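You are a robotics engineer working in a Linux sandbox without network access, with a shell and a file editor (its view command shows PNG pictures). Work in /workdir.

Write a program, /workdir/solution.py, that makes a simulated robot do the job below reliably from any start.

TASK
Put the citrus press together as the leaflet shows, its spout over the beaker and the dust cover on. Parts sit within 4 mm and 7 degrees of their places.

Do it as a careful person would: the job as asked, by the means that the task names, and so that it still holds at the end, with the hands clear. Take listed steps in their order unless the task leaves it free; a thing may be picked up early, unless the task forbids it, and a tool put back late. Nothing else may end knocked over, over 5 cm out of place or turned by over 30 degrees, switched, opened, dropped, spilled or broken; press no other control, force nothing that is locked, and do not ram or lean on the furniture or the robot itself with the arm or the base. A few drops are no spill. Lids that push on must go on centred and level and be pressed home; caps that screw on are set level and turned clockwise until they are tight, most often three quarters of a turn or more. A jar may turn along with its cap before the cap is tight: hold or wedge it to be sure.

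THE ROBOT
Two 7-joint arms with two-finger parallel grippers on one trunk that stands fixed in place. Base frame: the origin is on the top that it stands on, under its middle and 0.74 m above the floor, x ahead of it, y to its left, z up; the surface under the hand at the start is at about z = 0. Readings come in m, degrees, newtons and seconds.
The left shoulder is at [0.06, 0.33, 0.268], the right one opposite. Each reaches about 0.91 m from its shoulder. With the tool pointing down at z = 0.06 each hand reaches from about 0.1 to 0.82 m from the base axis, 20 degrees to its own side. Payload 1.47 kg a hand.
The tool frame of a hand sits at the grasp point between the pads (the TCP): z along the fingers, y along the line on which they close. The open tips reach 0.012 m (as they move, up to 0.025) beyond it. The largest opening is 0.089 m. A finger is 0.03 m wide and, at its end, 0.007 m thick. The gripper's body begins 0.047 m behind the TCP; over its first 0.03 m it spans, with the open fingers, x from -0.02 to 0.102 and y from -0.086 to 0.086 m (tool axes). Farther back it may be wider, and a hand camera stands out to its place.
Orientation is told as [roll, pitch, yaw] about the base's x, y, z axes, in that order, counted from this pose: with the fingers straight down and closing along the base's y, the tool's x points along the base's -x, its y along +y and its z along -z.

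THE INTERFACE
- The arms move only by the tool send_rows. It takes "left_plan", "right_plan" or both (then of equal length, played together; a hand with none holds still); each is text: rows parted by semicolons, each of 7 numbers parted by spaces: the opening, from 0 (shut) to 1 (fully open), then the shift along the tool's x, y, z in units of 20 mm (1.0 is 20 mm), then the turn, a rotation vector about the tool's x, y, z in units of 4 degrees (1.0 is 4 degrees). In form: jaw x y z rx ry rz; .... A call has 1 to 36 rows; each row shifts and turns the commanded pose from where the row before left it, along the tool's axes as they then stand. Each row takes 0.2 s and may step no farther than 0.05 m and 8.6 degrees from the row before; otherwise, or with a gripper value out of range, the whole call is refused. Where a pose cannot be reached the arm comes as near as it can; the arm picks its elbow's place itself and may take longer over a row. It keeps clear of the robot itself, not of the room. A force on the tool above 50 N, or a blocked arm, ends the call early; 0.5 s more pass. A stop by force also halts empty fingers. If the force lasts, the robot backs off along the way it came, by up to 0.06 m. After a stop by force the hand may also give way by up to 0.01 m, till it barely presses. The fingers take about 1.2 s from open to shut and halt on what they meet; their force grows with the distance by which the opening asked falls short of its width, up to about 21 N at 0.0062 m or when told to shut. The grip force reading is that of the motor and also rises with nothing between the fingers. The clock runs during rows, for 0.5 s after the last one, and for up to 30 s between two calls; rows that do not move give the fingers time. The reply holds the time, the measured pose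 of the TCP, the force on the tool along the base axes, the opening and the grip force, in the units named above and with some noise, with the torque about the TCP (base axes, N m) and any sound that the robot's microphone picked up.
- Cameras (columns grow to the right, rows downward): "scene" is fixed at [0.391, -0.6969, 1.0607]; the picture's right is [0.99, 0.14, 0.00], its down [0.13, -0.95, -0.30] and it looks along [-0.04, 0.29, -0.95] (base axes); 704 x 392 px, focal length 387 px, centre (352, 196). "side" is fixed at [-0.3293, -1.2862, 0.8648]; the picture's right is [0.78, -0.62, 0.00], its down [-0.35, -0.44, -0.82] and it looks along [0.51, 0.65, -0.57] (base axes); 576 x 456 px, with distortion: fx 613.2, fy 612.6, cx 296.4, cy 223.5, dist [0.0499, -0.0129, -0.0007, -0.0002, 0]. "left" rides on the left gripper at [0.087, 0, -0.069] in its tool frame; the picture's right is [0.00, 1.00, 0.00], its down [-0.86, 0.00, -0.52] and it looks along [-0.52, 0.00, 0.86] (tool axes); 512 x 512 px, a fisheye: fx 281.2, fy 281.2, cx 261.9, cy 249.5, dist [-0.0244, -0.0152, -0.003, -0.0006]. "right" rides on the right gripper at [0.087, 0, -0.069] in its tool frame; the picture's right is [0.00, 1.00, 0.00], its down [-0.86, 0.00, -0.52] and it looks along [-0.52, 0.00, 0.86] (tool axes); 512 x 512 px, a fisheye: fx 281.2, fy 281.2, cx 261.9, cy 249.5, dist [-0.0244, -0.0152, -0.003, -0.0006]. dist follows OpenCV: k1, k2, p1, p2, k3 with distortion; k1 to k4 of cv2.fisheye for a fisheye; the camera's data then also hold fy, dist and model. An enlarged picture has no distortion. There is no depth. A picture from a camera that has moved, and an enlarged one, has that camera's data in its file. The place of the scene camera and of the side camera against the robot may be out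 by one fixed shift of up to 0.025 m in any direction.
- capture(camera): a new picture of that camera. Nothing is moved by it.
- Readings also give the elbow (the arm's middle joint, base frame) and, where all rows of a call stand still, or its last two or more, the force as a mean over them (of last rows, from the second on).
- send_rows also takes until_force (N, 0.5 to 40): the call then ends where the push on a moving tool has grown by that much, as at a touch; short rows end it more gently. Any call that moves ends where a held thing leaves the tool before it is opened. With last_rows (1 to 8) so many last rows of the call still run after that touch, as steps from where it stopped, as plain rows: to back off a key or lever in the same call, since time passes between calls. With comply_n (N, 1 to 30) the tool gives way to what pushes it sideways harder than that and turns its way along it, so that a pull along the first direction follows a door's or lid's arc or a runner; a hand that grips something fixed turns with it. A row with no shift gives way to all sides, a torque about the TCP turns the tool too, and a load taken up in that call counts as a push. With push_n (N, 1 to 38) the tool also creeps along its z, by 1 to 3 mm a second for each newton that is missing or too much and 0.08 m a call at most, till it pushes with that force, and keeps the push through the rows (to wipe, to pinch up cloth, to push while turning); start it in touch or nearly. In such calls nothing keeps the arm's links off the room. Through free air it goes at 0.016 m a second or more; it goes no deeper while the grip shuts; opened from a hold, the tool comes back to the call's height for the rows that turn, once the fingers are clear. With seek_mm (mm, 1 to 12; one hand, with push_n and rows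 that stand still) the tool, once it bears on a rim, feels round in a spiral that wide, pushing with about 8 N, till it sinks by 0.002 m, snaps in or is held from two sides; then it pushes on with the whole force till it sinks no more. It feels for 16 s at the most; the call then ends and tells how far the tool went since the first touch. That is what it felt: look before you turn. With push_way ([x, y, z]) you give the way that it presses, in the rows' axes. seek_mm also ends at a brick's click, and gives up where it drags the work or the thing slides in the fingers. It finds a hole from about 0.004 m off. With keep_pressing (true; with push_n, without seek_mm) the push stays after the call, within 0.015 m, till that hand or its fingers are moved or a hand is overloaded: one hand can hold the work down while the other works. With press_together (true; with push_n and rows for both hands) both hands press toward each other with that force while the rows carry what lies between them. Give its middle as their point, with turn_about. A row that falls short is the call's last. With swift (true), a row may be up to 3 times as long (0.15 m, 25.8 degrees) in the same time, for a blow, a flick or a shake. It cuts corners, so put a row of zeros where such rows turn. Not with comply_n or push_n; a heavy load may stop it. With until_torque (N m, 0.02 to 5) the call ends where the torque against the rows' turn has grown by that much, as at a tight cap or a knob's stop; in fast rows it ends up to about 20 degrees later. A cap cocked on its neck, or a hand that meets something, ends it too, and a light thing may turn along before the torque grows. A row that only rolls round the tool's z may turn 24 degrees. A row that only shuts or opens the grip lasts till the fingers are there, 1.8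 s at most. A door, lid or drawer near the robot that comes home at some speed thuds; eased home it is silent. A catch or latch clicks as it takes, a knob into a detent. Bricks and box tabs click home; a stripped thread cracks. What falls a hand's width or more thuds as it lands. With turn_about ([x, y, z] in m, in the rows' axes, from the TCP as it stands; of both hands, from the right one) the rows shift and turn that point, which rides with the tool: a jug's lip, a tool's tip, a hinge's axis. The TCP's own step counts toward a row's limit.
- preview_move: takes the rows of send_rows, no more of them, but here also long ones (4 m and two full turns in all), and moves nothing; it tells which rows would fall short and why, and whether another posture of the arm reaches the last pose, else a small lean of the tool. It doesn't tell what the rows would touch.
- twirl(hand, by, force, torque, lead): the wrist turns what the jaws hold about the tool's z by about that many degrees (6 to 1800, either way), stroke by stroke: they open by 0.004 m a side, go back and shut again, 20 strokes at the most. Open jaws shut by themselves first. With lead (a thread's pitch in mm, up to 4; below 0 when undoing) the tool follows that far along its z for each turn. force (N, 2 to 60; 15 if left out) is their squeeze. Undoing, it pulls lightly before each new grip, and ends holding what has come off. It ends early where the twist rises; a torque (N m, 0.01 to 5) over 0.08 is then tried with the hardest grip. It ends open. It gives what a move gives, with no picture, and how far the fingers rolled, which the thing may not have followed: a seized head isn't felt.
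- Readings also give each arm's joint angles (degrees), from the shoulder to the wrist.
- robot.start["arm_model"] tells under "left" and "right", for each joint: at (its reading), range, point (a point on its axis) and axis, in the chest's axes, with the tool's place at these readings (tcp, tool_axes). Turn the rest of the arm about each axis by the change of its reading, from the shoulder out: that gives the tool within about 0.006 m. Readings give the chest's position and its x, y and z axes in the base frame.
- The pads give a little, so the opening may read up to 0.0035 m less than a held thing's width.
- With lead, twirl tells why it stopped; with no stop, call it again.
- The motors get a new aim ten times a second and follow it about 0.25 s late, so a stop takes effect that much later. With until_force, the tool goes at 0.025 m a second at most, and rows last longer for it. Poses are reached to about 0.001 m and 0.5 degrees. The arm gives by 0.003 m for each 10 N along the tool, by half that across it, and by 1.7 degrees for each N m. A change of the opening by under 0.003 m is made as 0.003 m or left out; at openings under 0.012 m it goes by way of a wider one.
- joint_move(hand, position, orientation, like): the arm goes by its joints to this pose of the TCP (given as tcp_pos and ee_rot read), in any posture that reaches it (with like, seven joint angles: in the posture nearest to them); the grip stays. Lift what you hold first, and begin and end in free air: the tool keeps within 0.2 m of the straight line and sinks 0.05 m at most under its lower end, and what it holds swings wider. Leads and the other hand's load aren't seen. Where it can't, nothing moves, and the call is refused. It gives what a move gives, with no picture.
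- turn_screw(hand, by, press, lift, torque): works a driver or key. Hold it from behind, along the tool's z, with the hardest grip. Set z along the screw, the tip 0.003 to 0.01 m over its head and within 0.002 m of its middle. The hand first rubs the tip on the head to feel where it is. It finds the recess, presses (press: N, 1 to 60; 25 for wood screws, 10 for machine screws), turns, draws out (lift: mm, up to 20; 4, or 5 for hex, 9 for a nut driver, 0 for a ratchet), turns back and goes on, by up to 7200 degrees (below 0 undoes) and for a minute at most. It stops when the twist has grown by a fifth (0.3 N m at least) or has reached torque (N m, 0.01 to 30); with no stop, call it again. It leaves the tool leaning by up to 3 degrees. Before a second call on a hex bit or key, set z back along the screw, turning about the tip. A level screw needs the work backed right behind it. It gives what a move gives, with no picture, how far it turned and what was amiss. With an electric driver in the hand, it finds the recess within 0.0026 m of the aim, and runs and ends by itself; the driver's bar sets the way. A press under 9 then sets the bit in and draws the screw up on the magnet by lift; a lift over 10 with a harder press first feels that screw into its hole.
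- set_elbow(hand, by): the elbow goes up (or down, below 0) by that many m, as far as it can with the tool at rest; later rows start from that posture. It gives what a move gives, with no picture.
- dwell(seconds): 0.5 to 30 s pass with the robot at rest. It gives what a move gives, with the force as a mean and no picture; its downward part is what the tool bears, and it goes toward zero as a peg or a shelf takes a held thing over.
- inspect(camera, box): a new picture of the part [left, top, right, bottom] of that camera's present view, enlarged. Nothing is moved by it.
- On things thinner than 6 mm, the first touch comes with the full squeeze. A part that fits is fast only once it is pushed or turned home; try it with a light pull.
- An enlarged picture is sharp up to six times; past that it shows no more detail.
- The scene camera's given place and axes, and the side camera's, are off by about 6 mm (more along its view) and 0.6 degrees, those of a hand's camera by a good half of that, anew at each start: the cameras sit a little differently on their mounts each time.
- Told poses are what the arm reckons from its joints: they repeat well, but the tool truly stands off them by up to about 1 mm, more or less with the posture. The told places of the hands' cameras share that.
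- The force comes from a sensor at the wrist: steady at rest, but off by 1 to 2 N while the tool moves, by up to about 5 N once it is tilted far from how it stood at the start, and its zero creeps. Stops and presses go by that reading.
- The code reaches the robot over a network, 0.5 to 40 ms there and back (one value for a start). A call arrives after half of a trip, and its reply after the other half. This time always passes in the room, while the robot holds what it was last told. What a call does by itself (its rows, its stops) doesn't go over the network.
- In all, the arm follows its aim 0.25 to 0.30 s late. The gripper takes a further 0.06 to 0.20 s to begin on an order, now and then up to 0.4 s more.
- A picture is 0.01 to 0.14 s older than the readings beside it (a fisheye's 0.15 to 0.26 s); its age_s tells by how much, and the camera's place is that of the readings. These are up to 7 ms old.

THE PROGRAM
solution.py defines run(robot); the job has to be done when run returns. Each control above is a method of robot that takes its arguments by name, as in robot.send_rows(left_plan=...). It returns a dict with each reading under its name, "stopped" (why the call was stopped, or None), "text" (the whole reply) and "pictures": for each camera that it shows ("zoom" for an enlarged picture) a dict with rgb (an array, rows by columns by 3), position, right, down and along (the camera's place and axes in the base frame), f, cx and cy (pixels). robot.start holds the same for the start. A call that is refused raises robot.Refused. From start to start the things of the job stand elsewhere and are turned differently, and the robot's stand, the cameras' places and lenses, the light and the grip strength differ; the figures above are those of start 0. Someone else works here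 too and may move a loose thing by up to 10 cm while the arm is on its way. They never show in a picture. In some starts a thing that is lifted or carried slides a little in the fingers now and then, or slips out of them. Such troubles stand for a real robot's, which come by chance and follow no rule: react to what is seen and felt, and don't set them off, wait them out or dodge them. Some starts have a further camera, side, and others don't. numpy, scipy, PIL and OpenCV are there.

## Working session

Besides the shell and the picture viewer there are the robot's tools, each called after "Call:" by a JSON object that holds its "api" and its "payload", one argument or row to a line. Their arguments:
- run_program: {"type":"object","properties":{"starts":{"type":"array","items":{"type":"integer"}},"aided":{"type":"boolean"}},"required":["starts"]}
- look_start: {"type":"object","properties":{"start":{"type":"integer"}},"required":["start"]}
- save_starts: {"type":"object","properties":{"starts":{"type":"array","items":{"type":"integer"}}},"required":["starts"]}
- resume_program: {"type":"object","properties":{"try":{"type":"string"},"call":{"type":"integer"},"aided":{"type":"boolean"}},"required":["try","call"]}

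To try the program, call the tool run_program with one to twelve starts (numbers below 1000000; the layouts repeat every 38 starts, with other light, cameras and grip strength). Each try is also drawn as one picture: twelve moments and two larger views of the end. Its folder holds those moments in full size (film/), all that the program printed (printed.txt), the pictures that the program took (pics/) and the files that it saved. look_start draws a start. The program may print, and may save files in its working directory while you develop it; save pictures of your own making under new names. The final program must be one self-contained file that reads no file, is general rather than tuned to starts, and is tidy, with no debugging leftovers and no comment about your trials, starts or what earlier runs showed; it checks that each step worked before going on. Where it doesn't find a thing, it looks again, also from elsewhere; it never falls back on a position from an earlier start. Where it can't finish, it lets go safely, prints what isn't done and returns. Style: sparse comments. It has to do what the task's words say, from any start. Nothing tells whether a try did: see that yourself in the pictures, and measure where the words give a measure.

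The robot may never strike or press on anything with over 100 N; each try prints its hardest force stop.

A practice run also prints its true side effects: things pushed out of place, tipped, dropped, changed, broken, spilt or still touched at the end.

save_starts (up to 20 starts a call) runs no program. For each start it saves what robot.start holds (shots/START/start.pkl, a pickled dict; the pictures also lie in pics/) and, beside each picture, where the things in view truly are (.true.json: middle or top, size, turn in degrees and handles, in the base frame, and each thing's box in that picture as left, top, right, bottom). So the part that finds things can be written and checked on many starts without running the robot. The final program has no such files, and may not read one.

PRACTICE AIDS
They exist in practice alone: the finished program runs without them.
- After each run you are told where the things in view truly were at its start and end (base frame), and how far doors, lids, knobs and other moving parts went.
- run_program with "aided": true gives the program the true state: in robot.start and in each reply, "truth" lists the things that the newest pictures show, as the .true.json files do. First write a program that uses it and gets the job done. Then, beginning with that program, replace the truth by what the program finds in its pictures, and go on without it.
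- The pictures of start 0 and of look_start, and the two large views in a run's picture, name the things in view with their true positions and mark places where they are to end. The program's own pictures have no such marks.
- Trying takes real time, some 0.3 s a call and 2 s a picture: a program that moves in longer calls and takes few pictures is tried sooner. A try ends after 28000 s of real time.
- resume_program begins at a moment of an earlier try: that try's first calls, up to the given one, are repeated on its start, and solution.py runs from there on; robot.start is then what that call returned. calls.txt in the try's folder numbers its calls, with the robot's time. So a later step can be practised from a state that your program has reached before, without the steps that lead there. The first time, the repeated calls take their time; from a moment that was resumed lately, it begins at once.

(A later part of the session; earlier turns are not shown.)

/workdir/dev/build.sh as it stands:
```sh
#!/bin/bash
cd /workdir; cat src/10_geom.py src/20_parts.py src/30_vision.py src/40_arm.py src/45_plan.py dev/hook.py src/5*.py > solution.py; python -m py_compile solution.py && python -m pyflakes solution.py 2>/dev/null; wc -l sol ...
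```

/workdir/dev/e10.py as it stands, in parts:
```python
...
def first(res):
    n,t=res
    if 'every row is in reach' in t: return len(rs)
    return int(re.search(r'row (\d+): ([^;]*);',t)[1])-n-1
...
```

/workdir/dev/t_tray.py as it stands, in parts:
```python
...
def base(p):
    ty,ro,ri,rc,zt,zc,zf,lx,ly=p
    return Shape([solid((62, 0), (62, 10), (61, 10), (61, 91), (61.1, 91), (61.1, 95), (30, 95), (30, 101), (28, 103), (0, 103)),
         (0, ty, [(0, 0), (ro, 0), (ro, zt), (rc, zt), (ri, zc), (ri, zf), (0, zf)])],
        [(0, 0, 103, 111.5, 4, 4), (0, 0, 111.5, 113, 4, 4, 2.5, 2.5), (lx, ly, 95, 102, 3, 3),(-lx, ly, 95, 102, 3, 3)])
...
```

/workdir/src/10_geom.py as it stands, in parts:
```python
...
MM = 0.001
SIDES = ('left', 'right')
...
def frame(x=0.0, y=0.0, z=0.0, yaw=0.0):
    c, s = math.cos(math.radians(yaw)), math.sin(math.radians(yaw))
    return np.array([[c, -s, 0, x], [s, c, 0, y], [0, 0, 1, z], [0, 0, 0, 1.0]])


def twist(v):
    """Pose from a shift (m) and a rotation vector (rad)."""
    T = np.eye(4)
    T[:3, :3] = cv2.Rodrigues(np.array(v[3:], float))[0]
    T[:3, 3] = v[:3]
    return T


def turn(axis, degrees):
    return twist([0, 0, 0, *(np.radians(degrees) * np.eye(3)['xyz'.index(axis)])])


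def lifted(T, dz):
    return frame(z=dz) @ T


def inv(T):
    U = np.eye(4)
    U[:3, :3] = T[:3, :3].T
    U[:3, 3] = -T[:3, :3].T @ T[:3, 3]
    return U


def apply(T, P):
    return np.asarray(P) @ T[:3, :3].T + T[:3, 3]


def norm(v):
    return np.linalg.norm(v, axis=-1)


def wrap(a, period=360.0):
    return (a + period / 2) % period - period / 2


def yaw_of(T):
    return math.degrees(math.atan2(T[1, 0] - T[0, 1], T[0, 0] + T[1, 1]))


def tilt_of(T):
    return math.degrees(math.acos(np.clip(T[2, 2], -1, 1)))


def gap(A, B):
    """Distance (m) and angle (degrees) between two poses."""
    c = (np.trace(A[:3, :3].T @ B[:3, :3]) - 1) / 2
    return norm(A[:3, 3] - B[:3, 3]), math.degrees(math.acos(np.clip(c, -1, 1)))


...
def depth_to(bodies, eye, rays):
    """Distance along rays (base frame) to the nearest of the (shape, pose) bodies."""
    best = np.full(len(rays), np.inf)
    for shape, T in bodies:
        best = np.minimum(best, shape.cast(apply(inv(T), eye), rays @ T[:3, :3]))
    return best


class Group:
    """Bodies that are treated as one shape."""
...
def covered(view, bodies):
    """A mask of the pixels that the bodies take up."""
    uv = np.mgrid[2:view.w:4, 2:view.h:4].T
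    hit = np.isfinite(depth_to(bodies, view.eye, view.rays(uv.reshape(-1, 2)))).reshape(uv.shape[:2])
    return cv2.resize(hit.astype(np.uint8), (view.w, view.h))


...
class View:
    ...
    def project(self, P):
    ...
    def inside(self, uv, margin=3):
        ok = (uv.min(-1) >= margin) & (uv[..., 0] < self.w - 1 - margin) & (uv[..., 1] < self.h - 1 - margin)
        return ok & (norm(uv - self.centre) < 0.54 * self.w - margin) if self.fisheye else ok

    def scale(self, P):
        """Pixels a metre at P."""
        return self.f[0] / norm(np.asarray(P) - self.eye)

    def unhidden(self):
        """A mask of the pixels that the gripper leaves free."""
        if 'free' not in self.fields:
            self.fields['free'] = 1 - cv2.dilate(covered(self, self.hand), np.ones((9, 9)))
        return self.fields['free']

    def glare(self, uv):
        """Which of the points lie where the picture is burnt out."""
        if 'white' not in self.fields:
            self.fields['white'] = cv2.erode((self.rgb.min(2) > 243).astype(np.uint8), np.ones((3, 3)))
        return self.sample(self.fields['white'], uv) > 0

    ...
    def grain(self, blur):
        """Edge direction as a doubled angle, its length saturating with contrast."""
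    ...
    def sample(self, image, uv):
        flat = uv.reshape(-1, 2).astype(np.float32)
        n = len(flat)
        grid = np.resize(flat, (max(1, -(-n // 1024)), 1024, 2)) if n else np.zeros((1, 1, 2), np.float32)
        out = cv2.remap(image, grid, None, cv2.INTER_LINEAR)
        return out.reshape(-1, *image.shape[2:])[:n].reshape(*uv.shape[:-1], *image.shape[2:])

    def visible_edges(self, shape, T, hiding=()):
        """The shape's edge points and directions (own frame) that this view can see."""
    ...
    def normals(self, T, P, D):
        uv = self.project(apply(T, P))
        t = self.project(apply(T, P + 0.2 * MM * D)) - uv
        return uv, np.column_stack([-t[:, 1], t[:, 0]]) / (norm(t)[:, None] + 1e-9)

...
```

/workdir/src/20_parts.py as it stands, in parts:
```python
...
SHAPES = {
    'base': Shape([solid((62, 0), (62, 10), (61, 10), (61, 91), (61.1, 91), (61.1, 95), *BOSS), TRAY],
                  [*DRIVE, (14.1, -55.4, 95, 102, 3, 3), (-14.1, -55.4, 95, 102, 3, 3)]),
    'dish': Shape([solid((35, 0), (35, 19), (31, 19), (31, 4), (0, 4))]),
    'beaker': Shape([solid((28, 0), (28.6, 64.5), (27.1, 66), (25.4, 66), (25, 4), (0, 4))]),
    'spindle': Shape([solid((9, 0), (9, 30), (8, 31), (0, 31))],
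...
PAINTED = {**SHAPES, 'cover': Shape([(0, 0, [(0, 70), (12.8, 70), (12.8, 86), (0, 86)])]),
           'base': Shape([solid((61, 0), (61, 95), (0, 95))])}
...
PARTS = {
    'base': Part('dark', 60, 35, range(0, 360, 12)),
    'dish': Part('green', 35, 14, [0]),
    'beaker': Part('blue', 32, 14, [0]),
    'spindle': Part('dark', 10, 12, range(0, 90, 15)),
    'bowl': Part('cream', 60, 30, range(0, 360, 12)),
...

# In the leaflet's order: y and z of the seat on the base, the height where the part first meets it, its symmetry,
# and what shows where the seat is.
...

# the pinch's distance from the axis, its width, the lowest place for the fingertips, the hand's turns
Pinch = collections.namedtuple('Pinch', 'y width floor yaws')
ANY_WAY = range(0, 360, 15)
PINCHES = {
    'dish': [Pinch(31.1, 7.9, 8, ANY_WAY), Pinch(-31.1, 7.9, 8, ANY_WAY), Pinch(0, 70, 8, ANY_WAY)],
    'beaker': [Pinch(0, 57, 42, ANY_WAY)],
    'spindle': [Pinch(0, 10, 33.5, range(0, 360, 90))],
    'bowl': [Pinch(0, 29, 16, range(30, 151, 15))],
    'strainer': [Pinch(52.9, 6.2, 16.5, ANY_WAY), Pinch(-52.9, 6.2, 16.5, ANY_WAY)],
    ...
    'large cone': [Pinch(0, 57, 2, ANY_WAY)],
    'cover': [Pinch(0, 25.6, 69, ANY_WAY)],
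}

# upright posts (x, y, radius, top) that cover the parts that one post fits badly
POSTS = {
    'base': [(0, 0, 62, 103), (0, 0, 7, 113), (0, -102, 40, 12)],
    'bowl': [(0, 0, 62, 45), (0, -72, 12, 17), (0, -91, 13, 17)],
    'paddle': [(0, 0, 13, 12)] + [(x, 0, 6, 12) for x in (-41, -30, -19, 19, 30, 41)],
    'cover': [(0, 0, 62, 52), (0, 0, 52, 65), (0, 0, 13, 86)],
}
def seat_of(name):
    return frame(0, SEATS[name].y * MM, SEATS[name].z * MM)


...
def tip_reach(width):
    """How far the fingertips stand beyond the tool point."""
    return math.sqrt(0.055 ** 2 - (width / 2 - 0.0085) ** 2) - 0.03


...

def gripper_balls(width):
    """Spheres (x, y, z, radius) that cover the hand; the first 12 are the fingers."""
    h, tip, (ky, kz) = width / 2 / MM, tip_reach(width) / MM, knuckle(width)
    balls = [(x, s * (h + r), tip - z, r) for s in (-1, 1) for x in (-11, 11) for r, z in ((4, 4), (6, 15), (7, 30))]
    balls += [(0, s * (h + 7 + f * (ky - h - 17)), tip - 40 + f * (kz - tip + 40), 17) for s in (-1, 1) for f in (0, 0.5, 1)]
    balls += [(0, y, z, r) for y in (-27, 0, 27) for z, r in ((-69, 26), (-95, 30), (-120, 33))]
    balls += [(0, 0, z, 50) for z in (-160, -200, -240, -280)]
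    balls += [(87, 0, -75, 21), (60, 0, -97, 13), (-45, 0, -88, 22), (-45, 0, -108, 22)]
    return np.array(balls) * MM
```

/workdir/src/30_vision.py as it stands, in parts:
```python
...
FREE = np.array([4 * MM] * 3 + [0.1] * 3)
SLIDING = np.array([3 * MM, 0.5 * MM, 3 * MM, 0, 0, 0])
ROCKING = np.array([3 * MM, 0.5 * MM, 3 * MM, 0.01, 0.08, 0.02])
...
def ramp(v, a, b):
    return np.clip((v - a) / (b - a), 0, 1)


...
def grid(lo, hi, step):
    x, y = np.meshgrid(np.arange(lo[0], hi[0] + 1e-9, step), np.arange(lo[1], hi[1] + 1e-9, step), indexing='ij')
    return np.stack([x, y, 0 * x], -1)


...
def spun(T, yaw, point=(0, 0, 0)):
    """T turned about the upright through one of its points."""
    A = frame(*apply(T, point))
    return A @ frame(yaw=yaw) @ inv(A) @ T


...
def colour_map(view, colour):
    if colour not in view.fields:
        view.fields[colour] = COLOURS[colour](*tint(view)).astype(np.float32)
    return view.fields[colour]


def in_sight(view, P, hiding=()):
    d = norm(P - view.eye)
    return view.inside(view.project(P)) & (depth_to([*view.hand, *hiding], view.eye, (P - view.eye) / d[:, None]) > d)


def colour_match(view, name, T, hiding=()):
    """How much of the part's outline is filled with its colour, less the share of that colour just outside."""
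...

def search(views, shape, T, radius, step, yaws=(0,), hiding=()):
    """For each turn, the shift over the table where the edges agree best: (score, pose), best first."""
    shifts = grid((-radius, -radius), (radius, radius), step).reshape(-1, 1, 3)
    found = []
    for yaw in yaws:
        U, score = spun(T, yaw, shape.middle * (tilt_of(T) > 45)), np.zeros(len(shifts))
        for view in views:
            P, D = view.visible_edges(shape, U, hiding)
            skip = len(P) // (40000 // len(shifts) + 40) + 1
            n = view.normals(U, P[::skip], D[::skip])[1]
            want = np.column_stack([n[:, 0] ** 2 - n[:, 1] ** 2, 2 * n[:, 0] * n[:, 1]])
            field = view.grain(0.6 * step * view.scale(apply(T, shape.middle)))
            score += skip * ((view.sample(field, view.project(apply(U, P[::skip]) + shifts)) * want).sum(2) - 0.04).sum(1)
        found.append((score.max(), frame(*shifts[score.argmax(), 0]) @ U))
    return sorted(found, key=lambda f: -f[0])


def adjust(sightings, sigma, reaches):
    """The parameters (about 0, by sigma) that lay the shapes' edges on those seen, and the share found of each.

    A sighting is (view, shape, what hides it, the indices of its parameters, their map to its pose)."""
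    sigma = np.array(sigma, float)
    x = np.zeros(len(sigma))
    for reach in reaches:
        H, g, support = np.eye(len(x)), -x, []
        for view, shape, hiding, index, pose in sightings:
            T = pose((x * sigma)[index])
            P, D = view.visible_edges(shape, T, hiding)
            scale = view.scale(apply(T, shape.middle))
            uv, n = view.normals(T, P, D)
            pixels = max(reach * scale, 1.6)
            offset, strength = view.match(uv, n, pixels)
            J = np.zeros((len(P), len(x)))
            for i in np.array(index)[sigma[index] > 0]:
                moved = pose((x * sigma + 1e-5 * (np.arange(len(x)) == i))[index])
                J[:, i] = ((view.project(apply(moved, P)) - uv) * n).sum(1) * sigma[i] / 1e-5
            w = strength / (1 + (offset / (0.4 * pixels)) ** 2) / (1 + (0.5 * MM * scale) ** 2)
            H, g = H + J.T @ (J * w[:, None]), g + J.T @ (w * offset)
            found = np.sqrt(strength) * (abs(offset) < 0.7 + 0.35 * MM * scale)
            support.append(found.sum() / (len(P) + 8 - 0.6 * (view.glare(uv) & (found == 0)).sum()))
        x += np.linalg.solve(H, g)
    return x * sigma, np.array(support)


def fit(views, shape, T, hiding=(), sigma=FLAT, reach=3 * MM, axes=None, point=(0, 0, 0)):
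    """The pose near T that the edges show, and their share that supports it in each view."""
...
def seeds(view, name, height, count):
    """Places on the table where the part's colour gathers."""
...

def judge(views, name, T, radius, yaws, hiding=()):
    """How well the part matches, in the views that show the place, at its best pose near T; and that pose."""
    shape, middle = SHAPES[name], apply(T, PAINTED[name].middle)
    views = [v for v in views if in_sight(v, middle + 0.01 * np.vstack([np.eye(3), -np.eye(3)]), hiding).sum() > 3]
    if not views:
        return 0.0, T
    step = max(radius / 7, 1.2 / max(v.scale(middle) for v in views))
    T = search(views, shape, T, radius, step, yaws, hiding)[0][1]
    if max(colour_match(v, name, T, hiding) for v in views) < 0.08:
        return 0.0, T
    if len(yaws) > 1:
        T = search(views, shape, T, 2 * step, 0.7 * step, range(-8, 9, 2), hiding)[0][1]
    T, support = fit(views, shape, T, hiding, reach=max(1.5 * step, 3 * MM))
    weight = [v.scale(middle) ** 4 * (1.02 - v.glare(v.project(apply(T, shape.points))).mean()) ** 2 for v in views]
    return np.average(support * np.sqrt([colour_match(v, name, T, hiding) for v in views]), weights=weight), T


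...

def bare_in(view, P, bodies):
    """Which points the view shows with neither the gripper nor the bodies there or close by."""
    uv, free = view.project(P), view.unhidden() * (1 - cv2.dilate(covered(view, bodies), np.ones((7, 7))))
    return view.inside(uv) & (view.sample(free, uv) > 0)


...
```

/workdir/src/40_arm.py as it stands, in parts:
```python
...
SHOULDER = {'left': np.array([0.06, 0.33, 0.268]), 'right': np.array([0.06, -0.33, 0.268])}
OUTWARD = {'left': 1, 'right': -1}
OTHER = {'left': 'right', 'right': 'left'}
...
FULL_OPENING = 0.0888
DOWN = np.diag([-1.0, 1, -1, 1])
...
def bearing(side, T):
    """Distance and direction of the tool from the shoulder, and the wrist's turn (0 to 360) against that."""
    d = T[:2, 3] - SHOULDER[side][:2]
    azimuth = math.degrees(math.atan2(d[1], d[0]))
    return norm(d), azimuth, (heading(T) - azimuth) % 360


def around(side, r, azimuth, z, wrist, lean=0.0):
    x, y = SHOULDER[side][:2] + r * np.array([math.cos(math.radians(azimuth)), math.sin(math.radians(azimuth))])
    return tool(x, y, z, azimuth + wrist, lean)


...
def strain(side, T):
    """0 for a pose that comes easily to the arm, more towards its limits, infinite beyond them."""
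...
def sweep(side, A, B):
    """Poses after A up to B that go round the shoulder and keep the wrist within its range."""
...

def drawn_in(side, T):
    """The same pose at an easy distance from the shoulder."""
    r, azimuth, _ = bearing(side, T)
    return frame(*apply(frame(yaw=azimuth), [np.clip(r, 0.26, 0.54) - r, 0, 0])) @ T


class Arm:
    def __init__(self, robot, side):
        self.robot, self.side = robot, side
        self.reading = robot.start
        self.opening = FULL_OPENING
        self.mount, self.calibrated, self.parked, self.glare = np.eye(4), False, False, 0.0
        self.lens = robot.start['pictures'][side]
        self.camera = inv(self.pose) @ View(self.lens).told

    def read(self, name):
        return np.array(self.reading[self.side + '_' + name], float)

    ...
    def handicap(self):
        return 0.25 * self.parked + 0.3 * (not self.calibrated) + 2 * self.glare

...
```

```bash
cd /workdir && cp -r src tmp/src_016 && python3 - <<'E'
import re
def sub(f,a,b,n=1):
    s=open(f).read(); assert s.count(a)>=1,(f,a); assert n!=1 or s.count(a)==1,(f,a,s.count(a)); open(f,'w').write(s.replace(a,b))
f='src/20_parts.py'
s=open(f).read()
i=s.index("# In the leaflet's order"); j=s.index("# the pinch's distance")
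s=s[:i]+'''# In the leaflet's order: y and z of the seat on the base, the height where the part first meets it, how far short
# of it a touch still means that it is in, the part's symmetry, and what shows where the seat is.
Seat = collections.namedtuple('Seat', 'y z entry home period anchor')
SEATS = {
    'dish': Seat(-102, 6, 12, 2.8, 15, 'tray'),
    'beaker': Seat(-102, 10, 25, 8, 15, 'dish'),
    'spindle': Seat(0, 103, 113, 3.5, 90, 'drive'),
    'bowl': Seat(0, 95, 147, 1.8, 360, 'spindle'),
    'strainer': Seat(0, 126, 156, 3, 15, 'spindle'),
    'paddle': Seat(0, 134, 156, 4, 180, 'spindle'),
    'small cone': Seat(0, 146, 156, 3, 15, 'spindle'),
    'large cone': Seat(0, 149, 178, 3, 15, 'small cone'),
    'cover': Seat(0, 140, 160, 4, 15, 'large cone'),
}

'''+s[j:]
open(f,'w').write(s)
sub(f,'''    'cover': [Pinch(0, 25.6, 69, ANY_WAY)],
}
''','''    'cover': [Pinch(0, 25.6, 69, ANY_WAY)],
}
# good enough only for moving a part to another spot
SPARE_PINCHES = {'spindle': [Pinch(0, 18, 2, ANY_WAY)], 'bowl': [Pinch(0, 29, 16, ANY_WAY)]}
# how far a part may be tipped when it is let go, and still settle on its foot
TIPPING = {'beaker': 10, 'spindle': 5}
''')
sub(f,'''def gripper_balls(width):
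    """Spheres (x, y, z, radius) that cover the hand; the first 12 are the fingers."""''','''FINGERS, LINKS, PALM = slice(0, 18), slice(18, None), slice(24, None)


def gripper_balls(width):
    """Spheres (x, y, z, radius) that cover the hand."""''')
sub(f,"for x in (-11, 11) for r, z","for x in (-11, 0, 11) for r, z")

f='src/10_geom.py'
sub(f,'''def gap(A, B):''','''def stands(T):
    return abs(T[2, 3]) < MM and tilt_of(T) < 1


def upright(T, z=0.0):
    return frame(*T[:2, 3], z, yaw_of(T))


def gap(A, B):''')

f='src/30_vision.py'
s=open(f).read()
i=s.index("def search("); j=s.index("def adjust(")
s=s[:i]+'''def best_shift(views, shape, T, shifts, step, hiding):
    """The score and the pose for that one of the shifts where the shape's edges lie best along those seen."""
    score = np.zeros(len(shifts))
    for view in views:
        P, D = view.visible_edges(shape, T, hiding)
        skip = len(P) // (40000 // len(shifts) + 40) + 1
        n = view.normals(T, P[::skip], D[::skip])[1]
        want = np.column_stack([n[:, 0] ** 2 - n[:, 1] ** 2, 2 * n[:, 0] * n[:, 1]])
        field = view.grain(0.6 * step * view.scale(apply(T, shape.middle)))
        seen = view.sample(field, view.project(apply(T, P[::skip]) + shifts[:, None]))
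        score += skip * ((seen * want).sum(2) - 0.04).sum(1)
    return score.max(), frame(*shifts[score.argmax()]) @ T


def best_first(found):
    return sorted(found, key=lambda f: -f[0])


def search(views, shape, T, radius, step, yaws=(0,), hiding=()):
    """For each turn, the best shift over the table: (score, pose)."""
    shifts = grid((-radius, -radius), (radius, radius), step).reshape(-1, 3)
    pivot = shape.middle * (tilt_of(T) > 10)
    return best_first(best_shift(views, shape, spun(T, yaw, pivot), shifts, step, hiding) for yaw in yaws)


'''+s[j:]
i=s.index("def judge("); j=s.index("def bare_in(")
s=s[:i]+'''def showing(views, point, hiding):
    return [v for v in views if in_sight(v, point + 0.01 * np.vstack([np.eye(3), -np.eye(3)]), hiding).sum() > 3]


def quality(views, name, T, support, hiding):
    """The edges' support and the colour's match as one figure; near and clear views count most."""
    P = apply(T, SHAPES[name].points)
    weight = [v.scale(P.mean(0)) ** 4 * (1.02 - v.glare(v.project(P)).mean()) ** 2 for v in views]
    return np.average(support * np.sqrt([colour_match(v, name, T, hiding) for v in views]), weights=weight)


def judge(views, name, T, radius, hiding=()):
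    """The quality and the pose of the best match for the part standing near T."""
    shape, yaws, middle = SHAPES[name], PARTS[name].yaws, apply(T, PAINTED[name].middle)
    views = showing(views, middle, hiding)
    if not views:
        return 0.0, T
    step = max(radius / 7, 1.2 / max(v.scale(middle) for v in views))
    T = search(views, shape, T, radius, step, yaws, hiding)[0][1]
    if max(colour_match(v, name, T, hiding) for v in views) < 0.08:
        return 0.0, T
    if len(yaws) > 1:
        T = search(views, shape, T, 2 * step, 0.7 * step, range(-8, 9, 2), hiding)[0][1]
    T, support = fit(views, shape, T, hiding, reach=max(1.5 * step, 3 * MM))
    return quality(views, name, T, support, hiding), T


def detect(view, name, hiding):
    """Every likely pose of the part standing on the table, by one picture: (quality, pose, view)."""
    middle = PAINTED[name].middle
    found = [(*judge([view], name, frame(*(p - middle * (1, 1, 0))), PARTS[name].slack * MM, hiding), view)
             for p in seeds(view, name, middle[2], 2 if PARTS[name].blob > 40 else 5)]
    return [f for f in found if f[0] > 0.12]


def clusters(name, found):
    """Sightings grouped by place, the weightiest group first and each with its best sighting first."""
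    groups = []
    for f in best_first(found):
        for group in groups:
            if norm(apply(f[1] - group[0][1], PAINTED[name].middle)) < 0.02:
                group.append(f)
                break
        else:
            groups.append([f])
    return sorted(groups, key=lambda g: -sum(f[0] ** 2 * 0.7 ** i for i, f in enumerate(g)))


def colour_spots(views, name, lo, hi, known):
    """(value, point) where the views agree on the part's colour at some height, known parts of that colour aside."""
    part, step, heights = PARTS[name], 4 * MM, np.arange(0.008, 0.24, 0.01)
    G, size = grid(lo, hi, step), part.blob * MM / step
    alike = [(PAINTED[n], T) for n, T in known.items() if PARTS[n].colour == part.colour]
    masks = [v.unhidden() * (1 - cv2.dilate(covered(v, alike), np.ones((5, 5)))) for v in views]
    layers = []
    for z in heights:
        marks, looks = 0.0, 0.7
        for view, mask in zip(views, masks):
            uv = view.project(G + (0, 0, z))
            seen = view.inside(uv) * view.sample(mask, uv)
            marks, looks = marks + seen * view.sample(colour_map(view, part.colour), uv), looks + seen
        near, far = (cv2.GaussianBlur(marks / looks, (0, 0), k * size) for k in (0.5, 1.3))
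        layers.append((near - 0.8 * far) * (1 - z))
    value, level = np.max(layers, 0), np.argmax(layers, 0)
    peaks = (value >= cv2.dilate(value, np.ones((int(size) * 2 + 1,) * 2))) & (value > 0.04)
    return best_first(zip(value[peaks], G[peaks] + np.outer(heights[level[peaks]], (0, 0, 1))))


def attitudes(name):
    """Orientations of the part, with its axis pointing every way."""
    for tilt in (0, 11, 22, 34, 48, 62, 76, 90, 103, 116, 132, 150, 165, 180)[:8 if name == 'paddle' else None]:
        for azimuth in np.linspace(0, 360, max(1, round(26 * math.sin(math.radians(tilt)))), endpoint=False):
            for spin in range(0, 180, 20) if name == 'paddle' else (0,):
                yield frame(yaw=azimuth) @ turn('y', tilt) @ frame(yaw=spin)


def find_fallen(views, name, point, hiding):
    """The quality and the pose of the best match for the part lying anyhow about the point."""
    shape, part, pivot = SHAPES[name], PARTS[name], PAINTED[name].middle * (0, 0, 1)
    step = max(part.slack / 5, 3) * MM
    shifts = step * np.array(list(itertools.product(range(-3, 4), repeat=3)), float)
    tried, found = [], []
    for R in attitudes(name):
        T = frame(*(point - apply(R, pivot))) @ R
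        low = apply(T, shape.points)[:, 2].min()
        T, low = lifted(T, max(-low, 0)), max(low, 0)
        tried.append(best_shift(views, shape, T, shifts[shifts[:, 2] > -low - step], step, hiding))
    starts = [T for _, T in best_first(tried)[:10]] + [tried[0][1]]
    for T in starts:
        T = best_shift(views, shape, T, shifts / 2.5, step / 2.5, hiding)[1]
        T = fit(views, shape, T, hiding, TUMBLING, 2 * step, np.eye(4), pivot)[0]
        if len(part.yaws) > 1:
            T = best_first(best_shift(views, shape, T @ frame(yaw=a), np.zeros((1, 3)), 2 * MM, hiding)
                           for a in range(0, part.yaws.stop, 4))[0][1]
        T, support = fit(views, shape, T, hiding, TUMBLING, 3 * MM, np.eye(4), pivot)
        q = quality(views, name, T, support, hiding) * (apply(T, shape.points)[:, 2].min() > -4 * MM)
        found.append((q * sum(len(v.visible_edges(shape, T, hiding)[0]) for v in views) ** 0.5, q, T))
    return best_first(found)[0][1:]


'''+s[j:]
open(f,'w').write(s)
sub(f,"SLIDING = np","TUMBLING = np.array([8 * MM] * 3 + [0.25] * 3)\nSLIDING = np")

f='src/40_arm.py'
s=open(f).read()
i=s.index("def drawn_in("); j=s.index("class Arm:")
s=s[:i]+'''def drawn_in(side, T):
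    """A like pose at an easy distance from the shoulder and from the rest of the robot."""
    r, azimuth, wrist = bearing(side, T)
    for away in range(0, 90, 5):
        U = around(side, np.clip(r, 0.26, 0.54), azimuth + OUTWARD[side] * away, 0, wrist)
        if min(norm(U[:2, 3]), norm(U[:2, 3] - SHOULDER[OTHER[side]][:2])) > 0.23:
            break
    return U @ inv(around(side, r, azimuth, 0, wrist)) @ T


def backed(T, dz):
    """The tool drawn up by dz in the plane of its pads."""
    up = np.array([0, 0, 1.0]) - T[2, 1] * T[:3, 1]
    return frame(*(dz * up / up[2])) @ T


'''+s[j:]
open(f,'w').write(s)
E
cat > src/45_plan.py <<'E'


# ---------------------------------------------------------------- planning

PARKING = 115
MAST_AND_COLUMNS = [(0, 0, 0.07, 2), *((*SHOULDER[s][:2], 0.07, 2) for s in SIDES)]
ROBOT_POSTS = {OTHER[s]: np.array([*MAST_AND_COLUMNS, (*around(s, 0.075, OUTWARD[s] * (PARKING - 90), 0, 0)[:2, 3], 0.074, 2)])
               for s in SIDES}
FAR_LIMIT = 0.725
CRUISE = 0.11
LEANS = (0, -12, 12, -24, 24, -35, 35, -45, 45, -55, 55, -65, 65, 78)
Grip = collections.namedtuple('Grip', 'side tool width lean')


def grip_pose(pinch, lean):
    """The tool in the part's frame, with the pads' lowest corner at the pinch's floor."""
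    R, across = DOWN @ turn('y', lean), 30 * math.cos(math.radians(lean))
    side = -1 if lean > 0 else 1
    corner = apply(R, [side * 0.015, 0, tip_reach(pinch.width * MM)])
    if pinch.y:
        beside = across / 2
    elif abs(lean) <= 35:
        beside = max(15 - 0.45 * abs(lean), 2)
    else:
        beside = max(min(2, across - 12), across + 2 - pinch.width / 2)
    return frame(*(np.array([-side * beside, pinch.y, pinch.floor]) * MM - corner)) @ R


def tipped(name, G, lean):
    """The part on the table, tipped about the pinch just so far that a steeply leaning hand stays clear."""
    tip = np.clip(lean - np.clip(lean, -35, 50), -TIPPING.get(name, 32), TIPPING.get(name, 32))
    T = twist([0, 0, 0, *(-math.radians(tip) * G[:3, 1])])
    return lifted(T, -apply(T, SHAPES[name].points)[:, 2].min())


def approach_opening(width):
    return min(FULL_OPENING, width + 0.016)


def load_balls(name, hold):
    P = SHAPES[name].points[::len(SHAPES[name].points) // 50 + 1]
    P = apply(hold, np.vstack([P, P[::2] * (0.5, 0.5, 1)]))
    return np.column_stack([P, np.full(len(P), 2 * MM)])


def post_distance(W, posts):
    if not len(posts):
        return np.full(W.shape[:-1], 1.0)
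    out = np.hypot(W[..., 0, None] - posts[:, 0], W[..., 1, None] - posts[:, 1]) - posts[:, 2]
    up = W[..., 2, None] - posts[:, 3]
    return np.where((out > 0) & (up > 0), np.hypot(out, up), np.maximum(out, up)).min(-1)


def carried(poses, balls):
    poses = np.array(poses)
    return np.einsum('nij,mj->nmi', poses[:, :3, :3], balls[:, :3]) + poses[:, None, :3, 3]


def lowest(poses, balls):
    return (carried(poses, balls)[..., 2] - balls[:, 3]).min(1)


class Room:
    """What stands where: loose things in the robot's frame, fitted parts in that of the press's base."""

    def __init__(self):
        self.loose, self.fitted, self.easels, self.clutter = {}, {}, [], np.zeros((0, 2))
        self.span, self.refused = (0.0, 0.0), []

    def pose(self, name):
        return self.loose['base'] @ self.fitted[name] if name in self.fitted else self.loose[name]

    def poses(self, without=()):
        return {n: self.pose(n) for n in (*self.loose, *self.fitted) if n not in without}

    def bodies(self, without=()):
        return [(SHAPES[n], T) for n, T in self.poses(without).items()]

    def seat(self, name):
        return self.loose['base'] @ seat_of(name)

    def press(self):
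        return ['base', *self.fitted]

    def assembly(self):
        return Group([(SHAPES['base'], np.eye(4)), *((SHAPES[n], T) for n, T in self.fitted.items())])

    def posts(self, without=()):
        """Upright cylinders (x, y, radius, top) that cover the things on the table."""
        posts = [(*p, 0.007, 0.09) for p in self.clutter]
        for name, T in self.poses(without).items():
            if name in POSTS and tilt_of(T) < 8:
                posts += [(*apply(T, [x * MM, y * MM, 0])[:2], r * MM, T[2, 3] + top * MM) for x, y, r, top in POSTS[name]]
            else:
                P, middle = apply(T, SHAPES[name].points), apply(T, SHAPES[name].middle)
                posts.append((*middle[:2], norm(P[:, :2] - middle[:2]).max(), P[:, 2].max()))
        return np.array(posts).reshape(-1, 4)

    def relief(self, name):
        """Posts as above, but thin ones that follow the form of what is close to the part."""
        p = self.loose[name][:3, 3]
        near = {n: T for n, T in self.poses([name]).items() if norm(T[:2, 3] - p[:2]) < 0.17}
        G = grid(p - 0.3, p + 0.3, 3 * MM).reshape(-1, 3)
        eye = np.array([*p[:2], 20])
        top = eye[2] * (1 - depth_to([(SHAPES[n], T) for n, T in near.items()], eye, (G - eye) / norm(G - eye)[:, None]) / norm(G - eye))
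        return np.vstack([self.posts([name, *near]), np.column_stack([G[:, :2], np.full(len(G), 1.5 * MM), top])[top > 0]])

    def over_things(self, poses, balls, posts):
        """For each pose, the room between the balls and the posts or the easels."""
        W = carried(poses, balls)
        near = ((posts[:, :2] > W.min((0, 1))[:2] - 0.15) & (posts[:, :2] < W.max((0, 1))[:2] + 0.15)).all(1)
        d = post_distance(W, posts[near])
        for easel in self.easels:
            x, y, z = np.moveaxis(apply(inv(easel), W), -1, 0)
            out = np.stack([abs(x) - 0.215, np.maximum(z - 0.268, 0.5 * z - 0.866 * y - 0.006)], -1)
            d = np.minimum(d, np.where((out > 0).all(-1), norm(out), out.max(-1)))
        return (d - balls[:, 3]).min(1)

    def beside_walls(self, side, poses, balls):
        W = carried(poses, balls)
        return (np.minimum(post_distance(W, ROBOT_POSTS[side]), FAR_LIMIT - W[..., 0]) - balls[:, 3]).min(1)

    def costs(self, side, poses, opening, rise, posts):
        """How awkward it is for the hand to come down to each pose from the given height above it."""
        cost = np.array([max(strain(side, T), strain(side, backed(T, rise))) + abs(T[2, 1]) * 4
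                         if T[2, 2] < -0.45 and abs(T[2, 1]) < 0.65 else np.inf for T in poses])
        able, balls = np.flatnonzero(np.isfinite(cost)), gripper_balls(opening)
        if len(able):
            ends = [poses[i] for i in able]
            room = np.minimum(self.beside_walls(side, ends, balls), lowest(ends, balls[LINKS]))
            for dz in (0, 0.015, 0.04) if max(abs(T[2, 1]) for T in ends) > 0.08 else (0,):
                way = [backed(T, dz) for T in ends]
                room = np.minimum(room, self.over_things(way, balls, posts[posts[:, 3] > lowest(way, balls).min()]))
            cost[able] += np.where(room > 0, 4 * ramp(room, 0.004, 0) + 2 * ramp(room, 0.025, 0) ** 2 + 0.3 * ramp(room, 0.06, 0), np.inf)
        for U in (U for s, U in self.refused if s == side):
            for i in able:
                angle = gap(poses[i], U)[1]
                cost[i] += ramp(norm(poses[i][:2, 3] - U[:2, 3]), 0.16, 0.08) * (0.3 + 1.2 * ramp(angle, 50, 10) + 4 * (angle < 5))
        return cost

    def seat_costs(self, side, name, poses, width):
        rise = (SEATS[name].entry - SEATS[name].z) * MM + 0.025
        posts = self.posts([name, 'dish'] if SEATS[name].y else [name, *self.press()])
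        turns = (0, 50, 100) if name == 'small cone' else (0,)
        return np.max([self.costs(side, [spun(T, a) for T in poses], width + 0.01, rise, posts) for a in turns], 0)

    def takes(self, name, start, posts, pinches, leans):
        """For each hand, pinch and lean that can take the part at start: the grips by their turn, and their costs."""
        for pinch, lean in itertools.product(pinches, leans):
            G, width = grip_pose(pinch, lean), pinch.width * MM
            balls = gripper_balls(width)
            if (norm(apply(G, balls[PALM, None, :3]) - SHAPES[name].points) < balls[PALM, 3:]).any():
                continue
            level = math.degrees(math.atan2(start[2, 1], start[2, 0])) if pinch.yaws is ANY_WAY and tilt_of(start) > 5 else 0
            tools = [frame(yaw=level + yaw) @ G for yaw in pinch.yaws]
            poses = [start @ T for T in tools]
            extra = np.where(lowest(poses, balls[FINGERS]) > 1.5 * MM, abs(lean) / 50 + 0.5 * (pinch.width > 60), np.inf)
            extra += [tilt_of(T @ DOWN) / 50 + (name == 'paddle') * abs(wrap(yaw, 180)) / 50 for T, yaw in zip(poses, pinch.yaws)]
            for side in SIDES:
                cost = extra + self.costs(side, poses, approach_opening(width), CRUISE, posts)
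                grips = {yaw: (c, Grip(side, T, width, lean)) for yaw, c, T in zip(pinch.yaws, cost, tools) if np.isfinite(c)}
                if grips:
                    yield Grip(side, G, width, lean), grips

    def ways_to_seat(self, name, start, posts):
        ways, period = [], SEATS[name].period // 15
        for kind, grips in self.takes(name, start, posts, PINCHES[name], LEANS[:3]):
            put = self.seat_costs(kind.side, name, [self.seat(name) @ frame(yaw=a) @ kind.tool for a in ANY_WAY], kind.width)
            ways += [(cost + put[yaw // 15 % period::period].min(), grip, None) for yaw, (cost, grip) in grips.items()]
        return [w for w in ways if np.isfinite(w[0])]

    def ways_to_spots(self, name, start, posts):
        ways, others = [], self.posts([name])
        onward = [(min((w[0] for w in self.ways_to_seat(name, spot, others)), default=6), spot)
                  for spot in self.free_spots(name, start)[:6]]
        pinches, leans = PINCHES[name] + SPARE_PINCHES.get(name, []), LEANS[:7 if tilt_of(start) < 30 else None]
        for kind, grips in self.takes(name, start, posts, pinches, leans):
            G = tipped(name, kind.tool, kind.lean) @ kind.tool
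            for further, spot in onward:
                put = self.costs(kind.side, [spot @ frame(yaw=a) @ G for a in ANY_WAY], kind.width + 0.012, CRUISE, others)
                ways += [(cost + put.min() + further + 1.5, grip, spot) for cost, grip in grips.values()]
        return [w for w in ways if np.isfinite(w[0])]

    def free_spots(self, name, near):
        """Bare places on the table, the roomy ones between the press and the given pose first."""
        G = grid((0.16, self.span[0]), (0.52, self.span[1]), 0.02).reshape(-1, 3)
        ball = np.array([[0, 0, 0, norm(SHAPES[name].points[:, :2]).max()]])
        poses = [frame(*p) for p in G]
        room = self.over_things(poses, ball, np.vstack([self.posts([name]), MAST_AND_COLUMNS + np.array([0, 0, 0.11, 0])]) + (0, 0, 0, 1))
        cost = 3 * ramp(room, 0.06, 0.01) + 2 * norm(G - self.loose['base'][:3, 3]) + 2 * norm(G - near[:3, 3])
        spots = []
        for i in np.argsort(cost):
            if room[i] > 0.015 and all(norm(G[i] - T[:3, 3]) > 0.07 for T in spots):
                spots.append(poses[i])
        return spots

    def ways(self, name, handicap, aside):
        """(cost, grip, spot), best first: straight to the seat with no spot, or to a spot to go on from."""
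        start = self.loose[name]
        posts = self.posts([name]) if stands(start) else self.relief(name)
        ways = [] if aside or tilt_of(start) > 4 else self.ways_to_seat(name, start, posts)
        if min((w[0] for w in ways), default=np.inf) > 2.5 + 3 * (not stands(start)):
            ways += self.ways_to_spots(name, start, posts)
        return sorted(ways, key=lambda w: w[0] + handicap[w[1].side])

    def course(self, side, A, B, balls):
        """Poses from A to B that go round the robot, or None."""
        courses = [[A, B]]
        if gap(A, B)[0] > 0.08 or gap(A, B)[1] > 20:
            a, b = drawn_in(side, A), drawn_in(side, B)
            courses = [[A, *out, a, b, *back, B] for out, back in itertools.product(*(
                ([], [frame(0.1) @ T], [frame(0.18) @ T]) for T in (A, B)))] + courses
        least = min(0, self.beside_walls(side, [A, B], balls).min()) - MM
        for margin in (0, 0.007):
            for stops in courses:
                poses = [A] + [T for a, b in zip(stops, stops[1:]) if max(gap(a, b)) > 1e-3 for T in sweep(side, a, b)]
                if self.beside_walls(side, poses, balls).min() > least - margin:
                    return poses
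        return None

    def route(self, side, A, B, balls):
        """Poses from A to B that rise first and pass over everything, or None."""
        poses = self.course(side, A, B, balls)
        if not poses:
            return None
        posts, z = self.posts(), np.array([T[2, 3] for T in poses])
        need = np.maximum(z + CRUISE - lowest(poses, balls), min(A[2, 3], B[2, 3]))
        for _ in range(40):
            tight = self.over_things([lifted(T, dz) for T, dz in zip(poses, need - z)], balls, posts) < 0.018
            need += 0.01 * tight
            if not tight.any():
                break
        need = np.maximum(need, z)
        need = np.minimum(np.maximum.accumulate(need), np.maximum.accumulate(need[::-1])[::-1])
        steps = abs(np.subtract.outer(np.arange(len(z)), np.arange(len(z))))
        need = (need - 0.016 * np.maximum(steps - 1, 0)).max(1)
        poses = [lifted(T, dz) for T, dz in zip(poses, need - z)]
        return poses[:1] + poses + poses[-1:] + [B]
E
```

```text
(no output)
```

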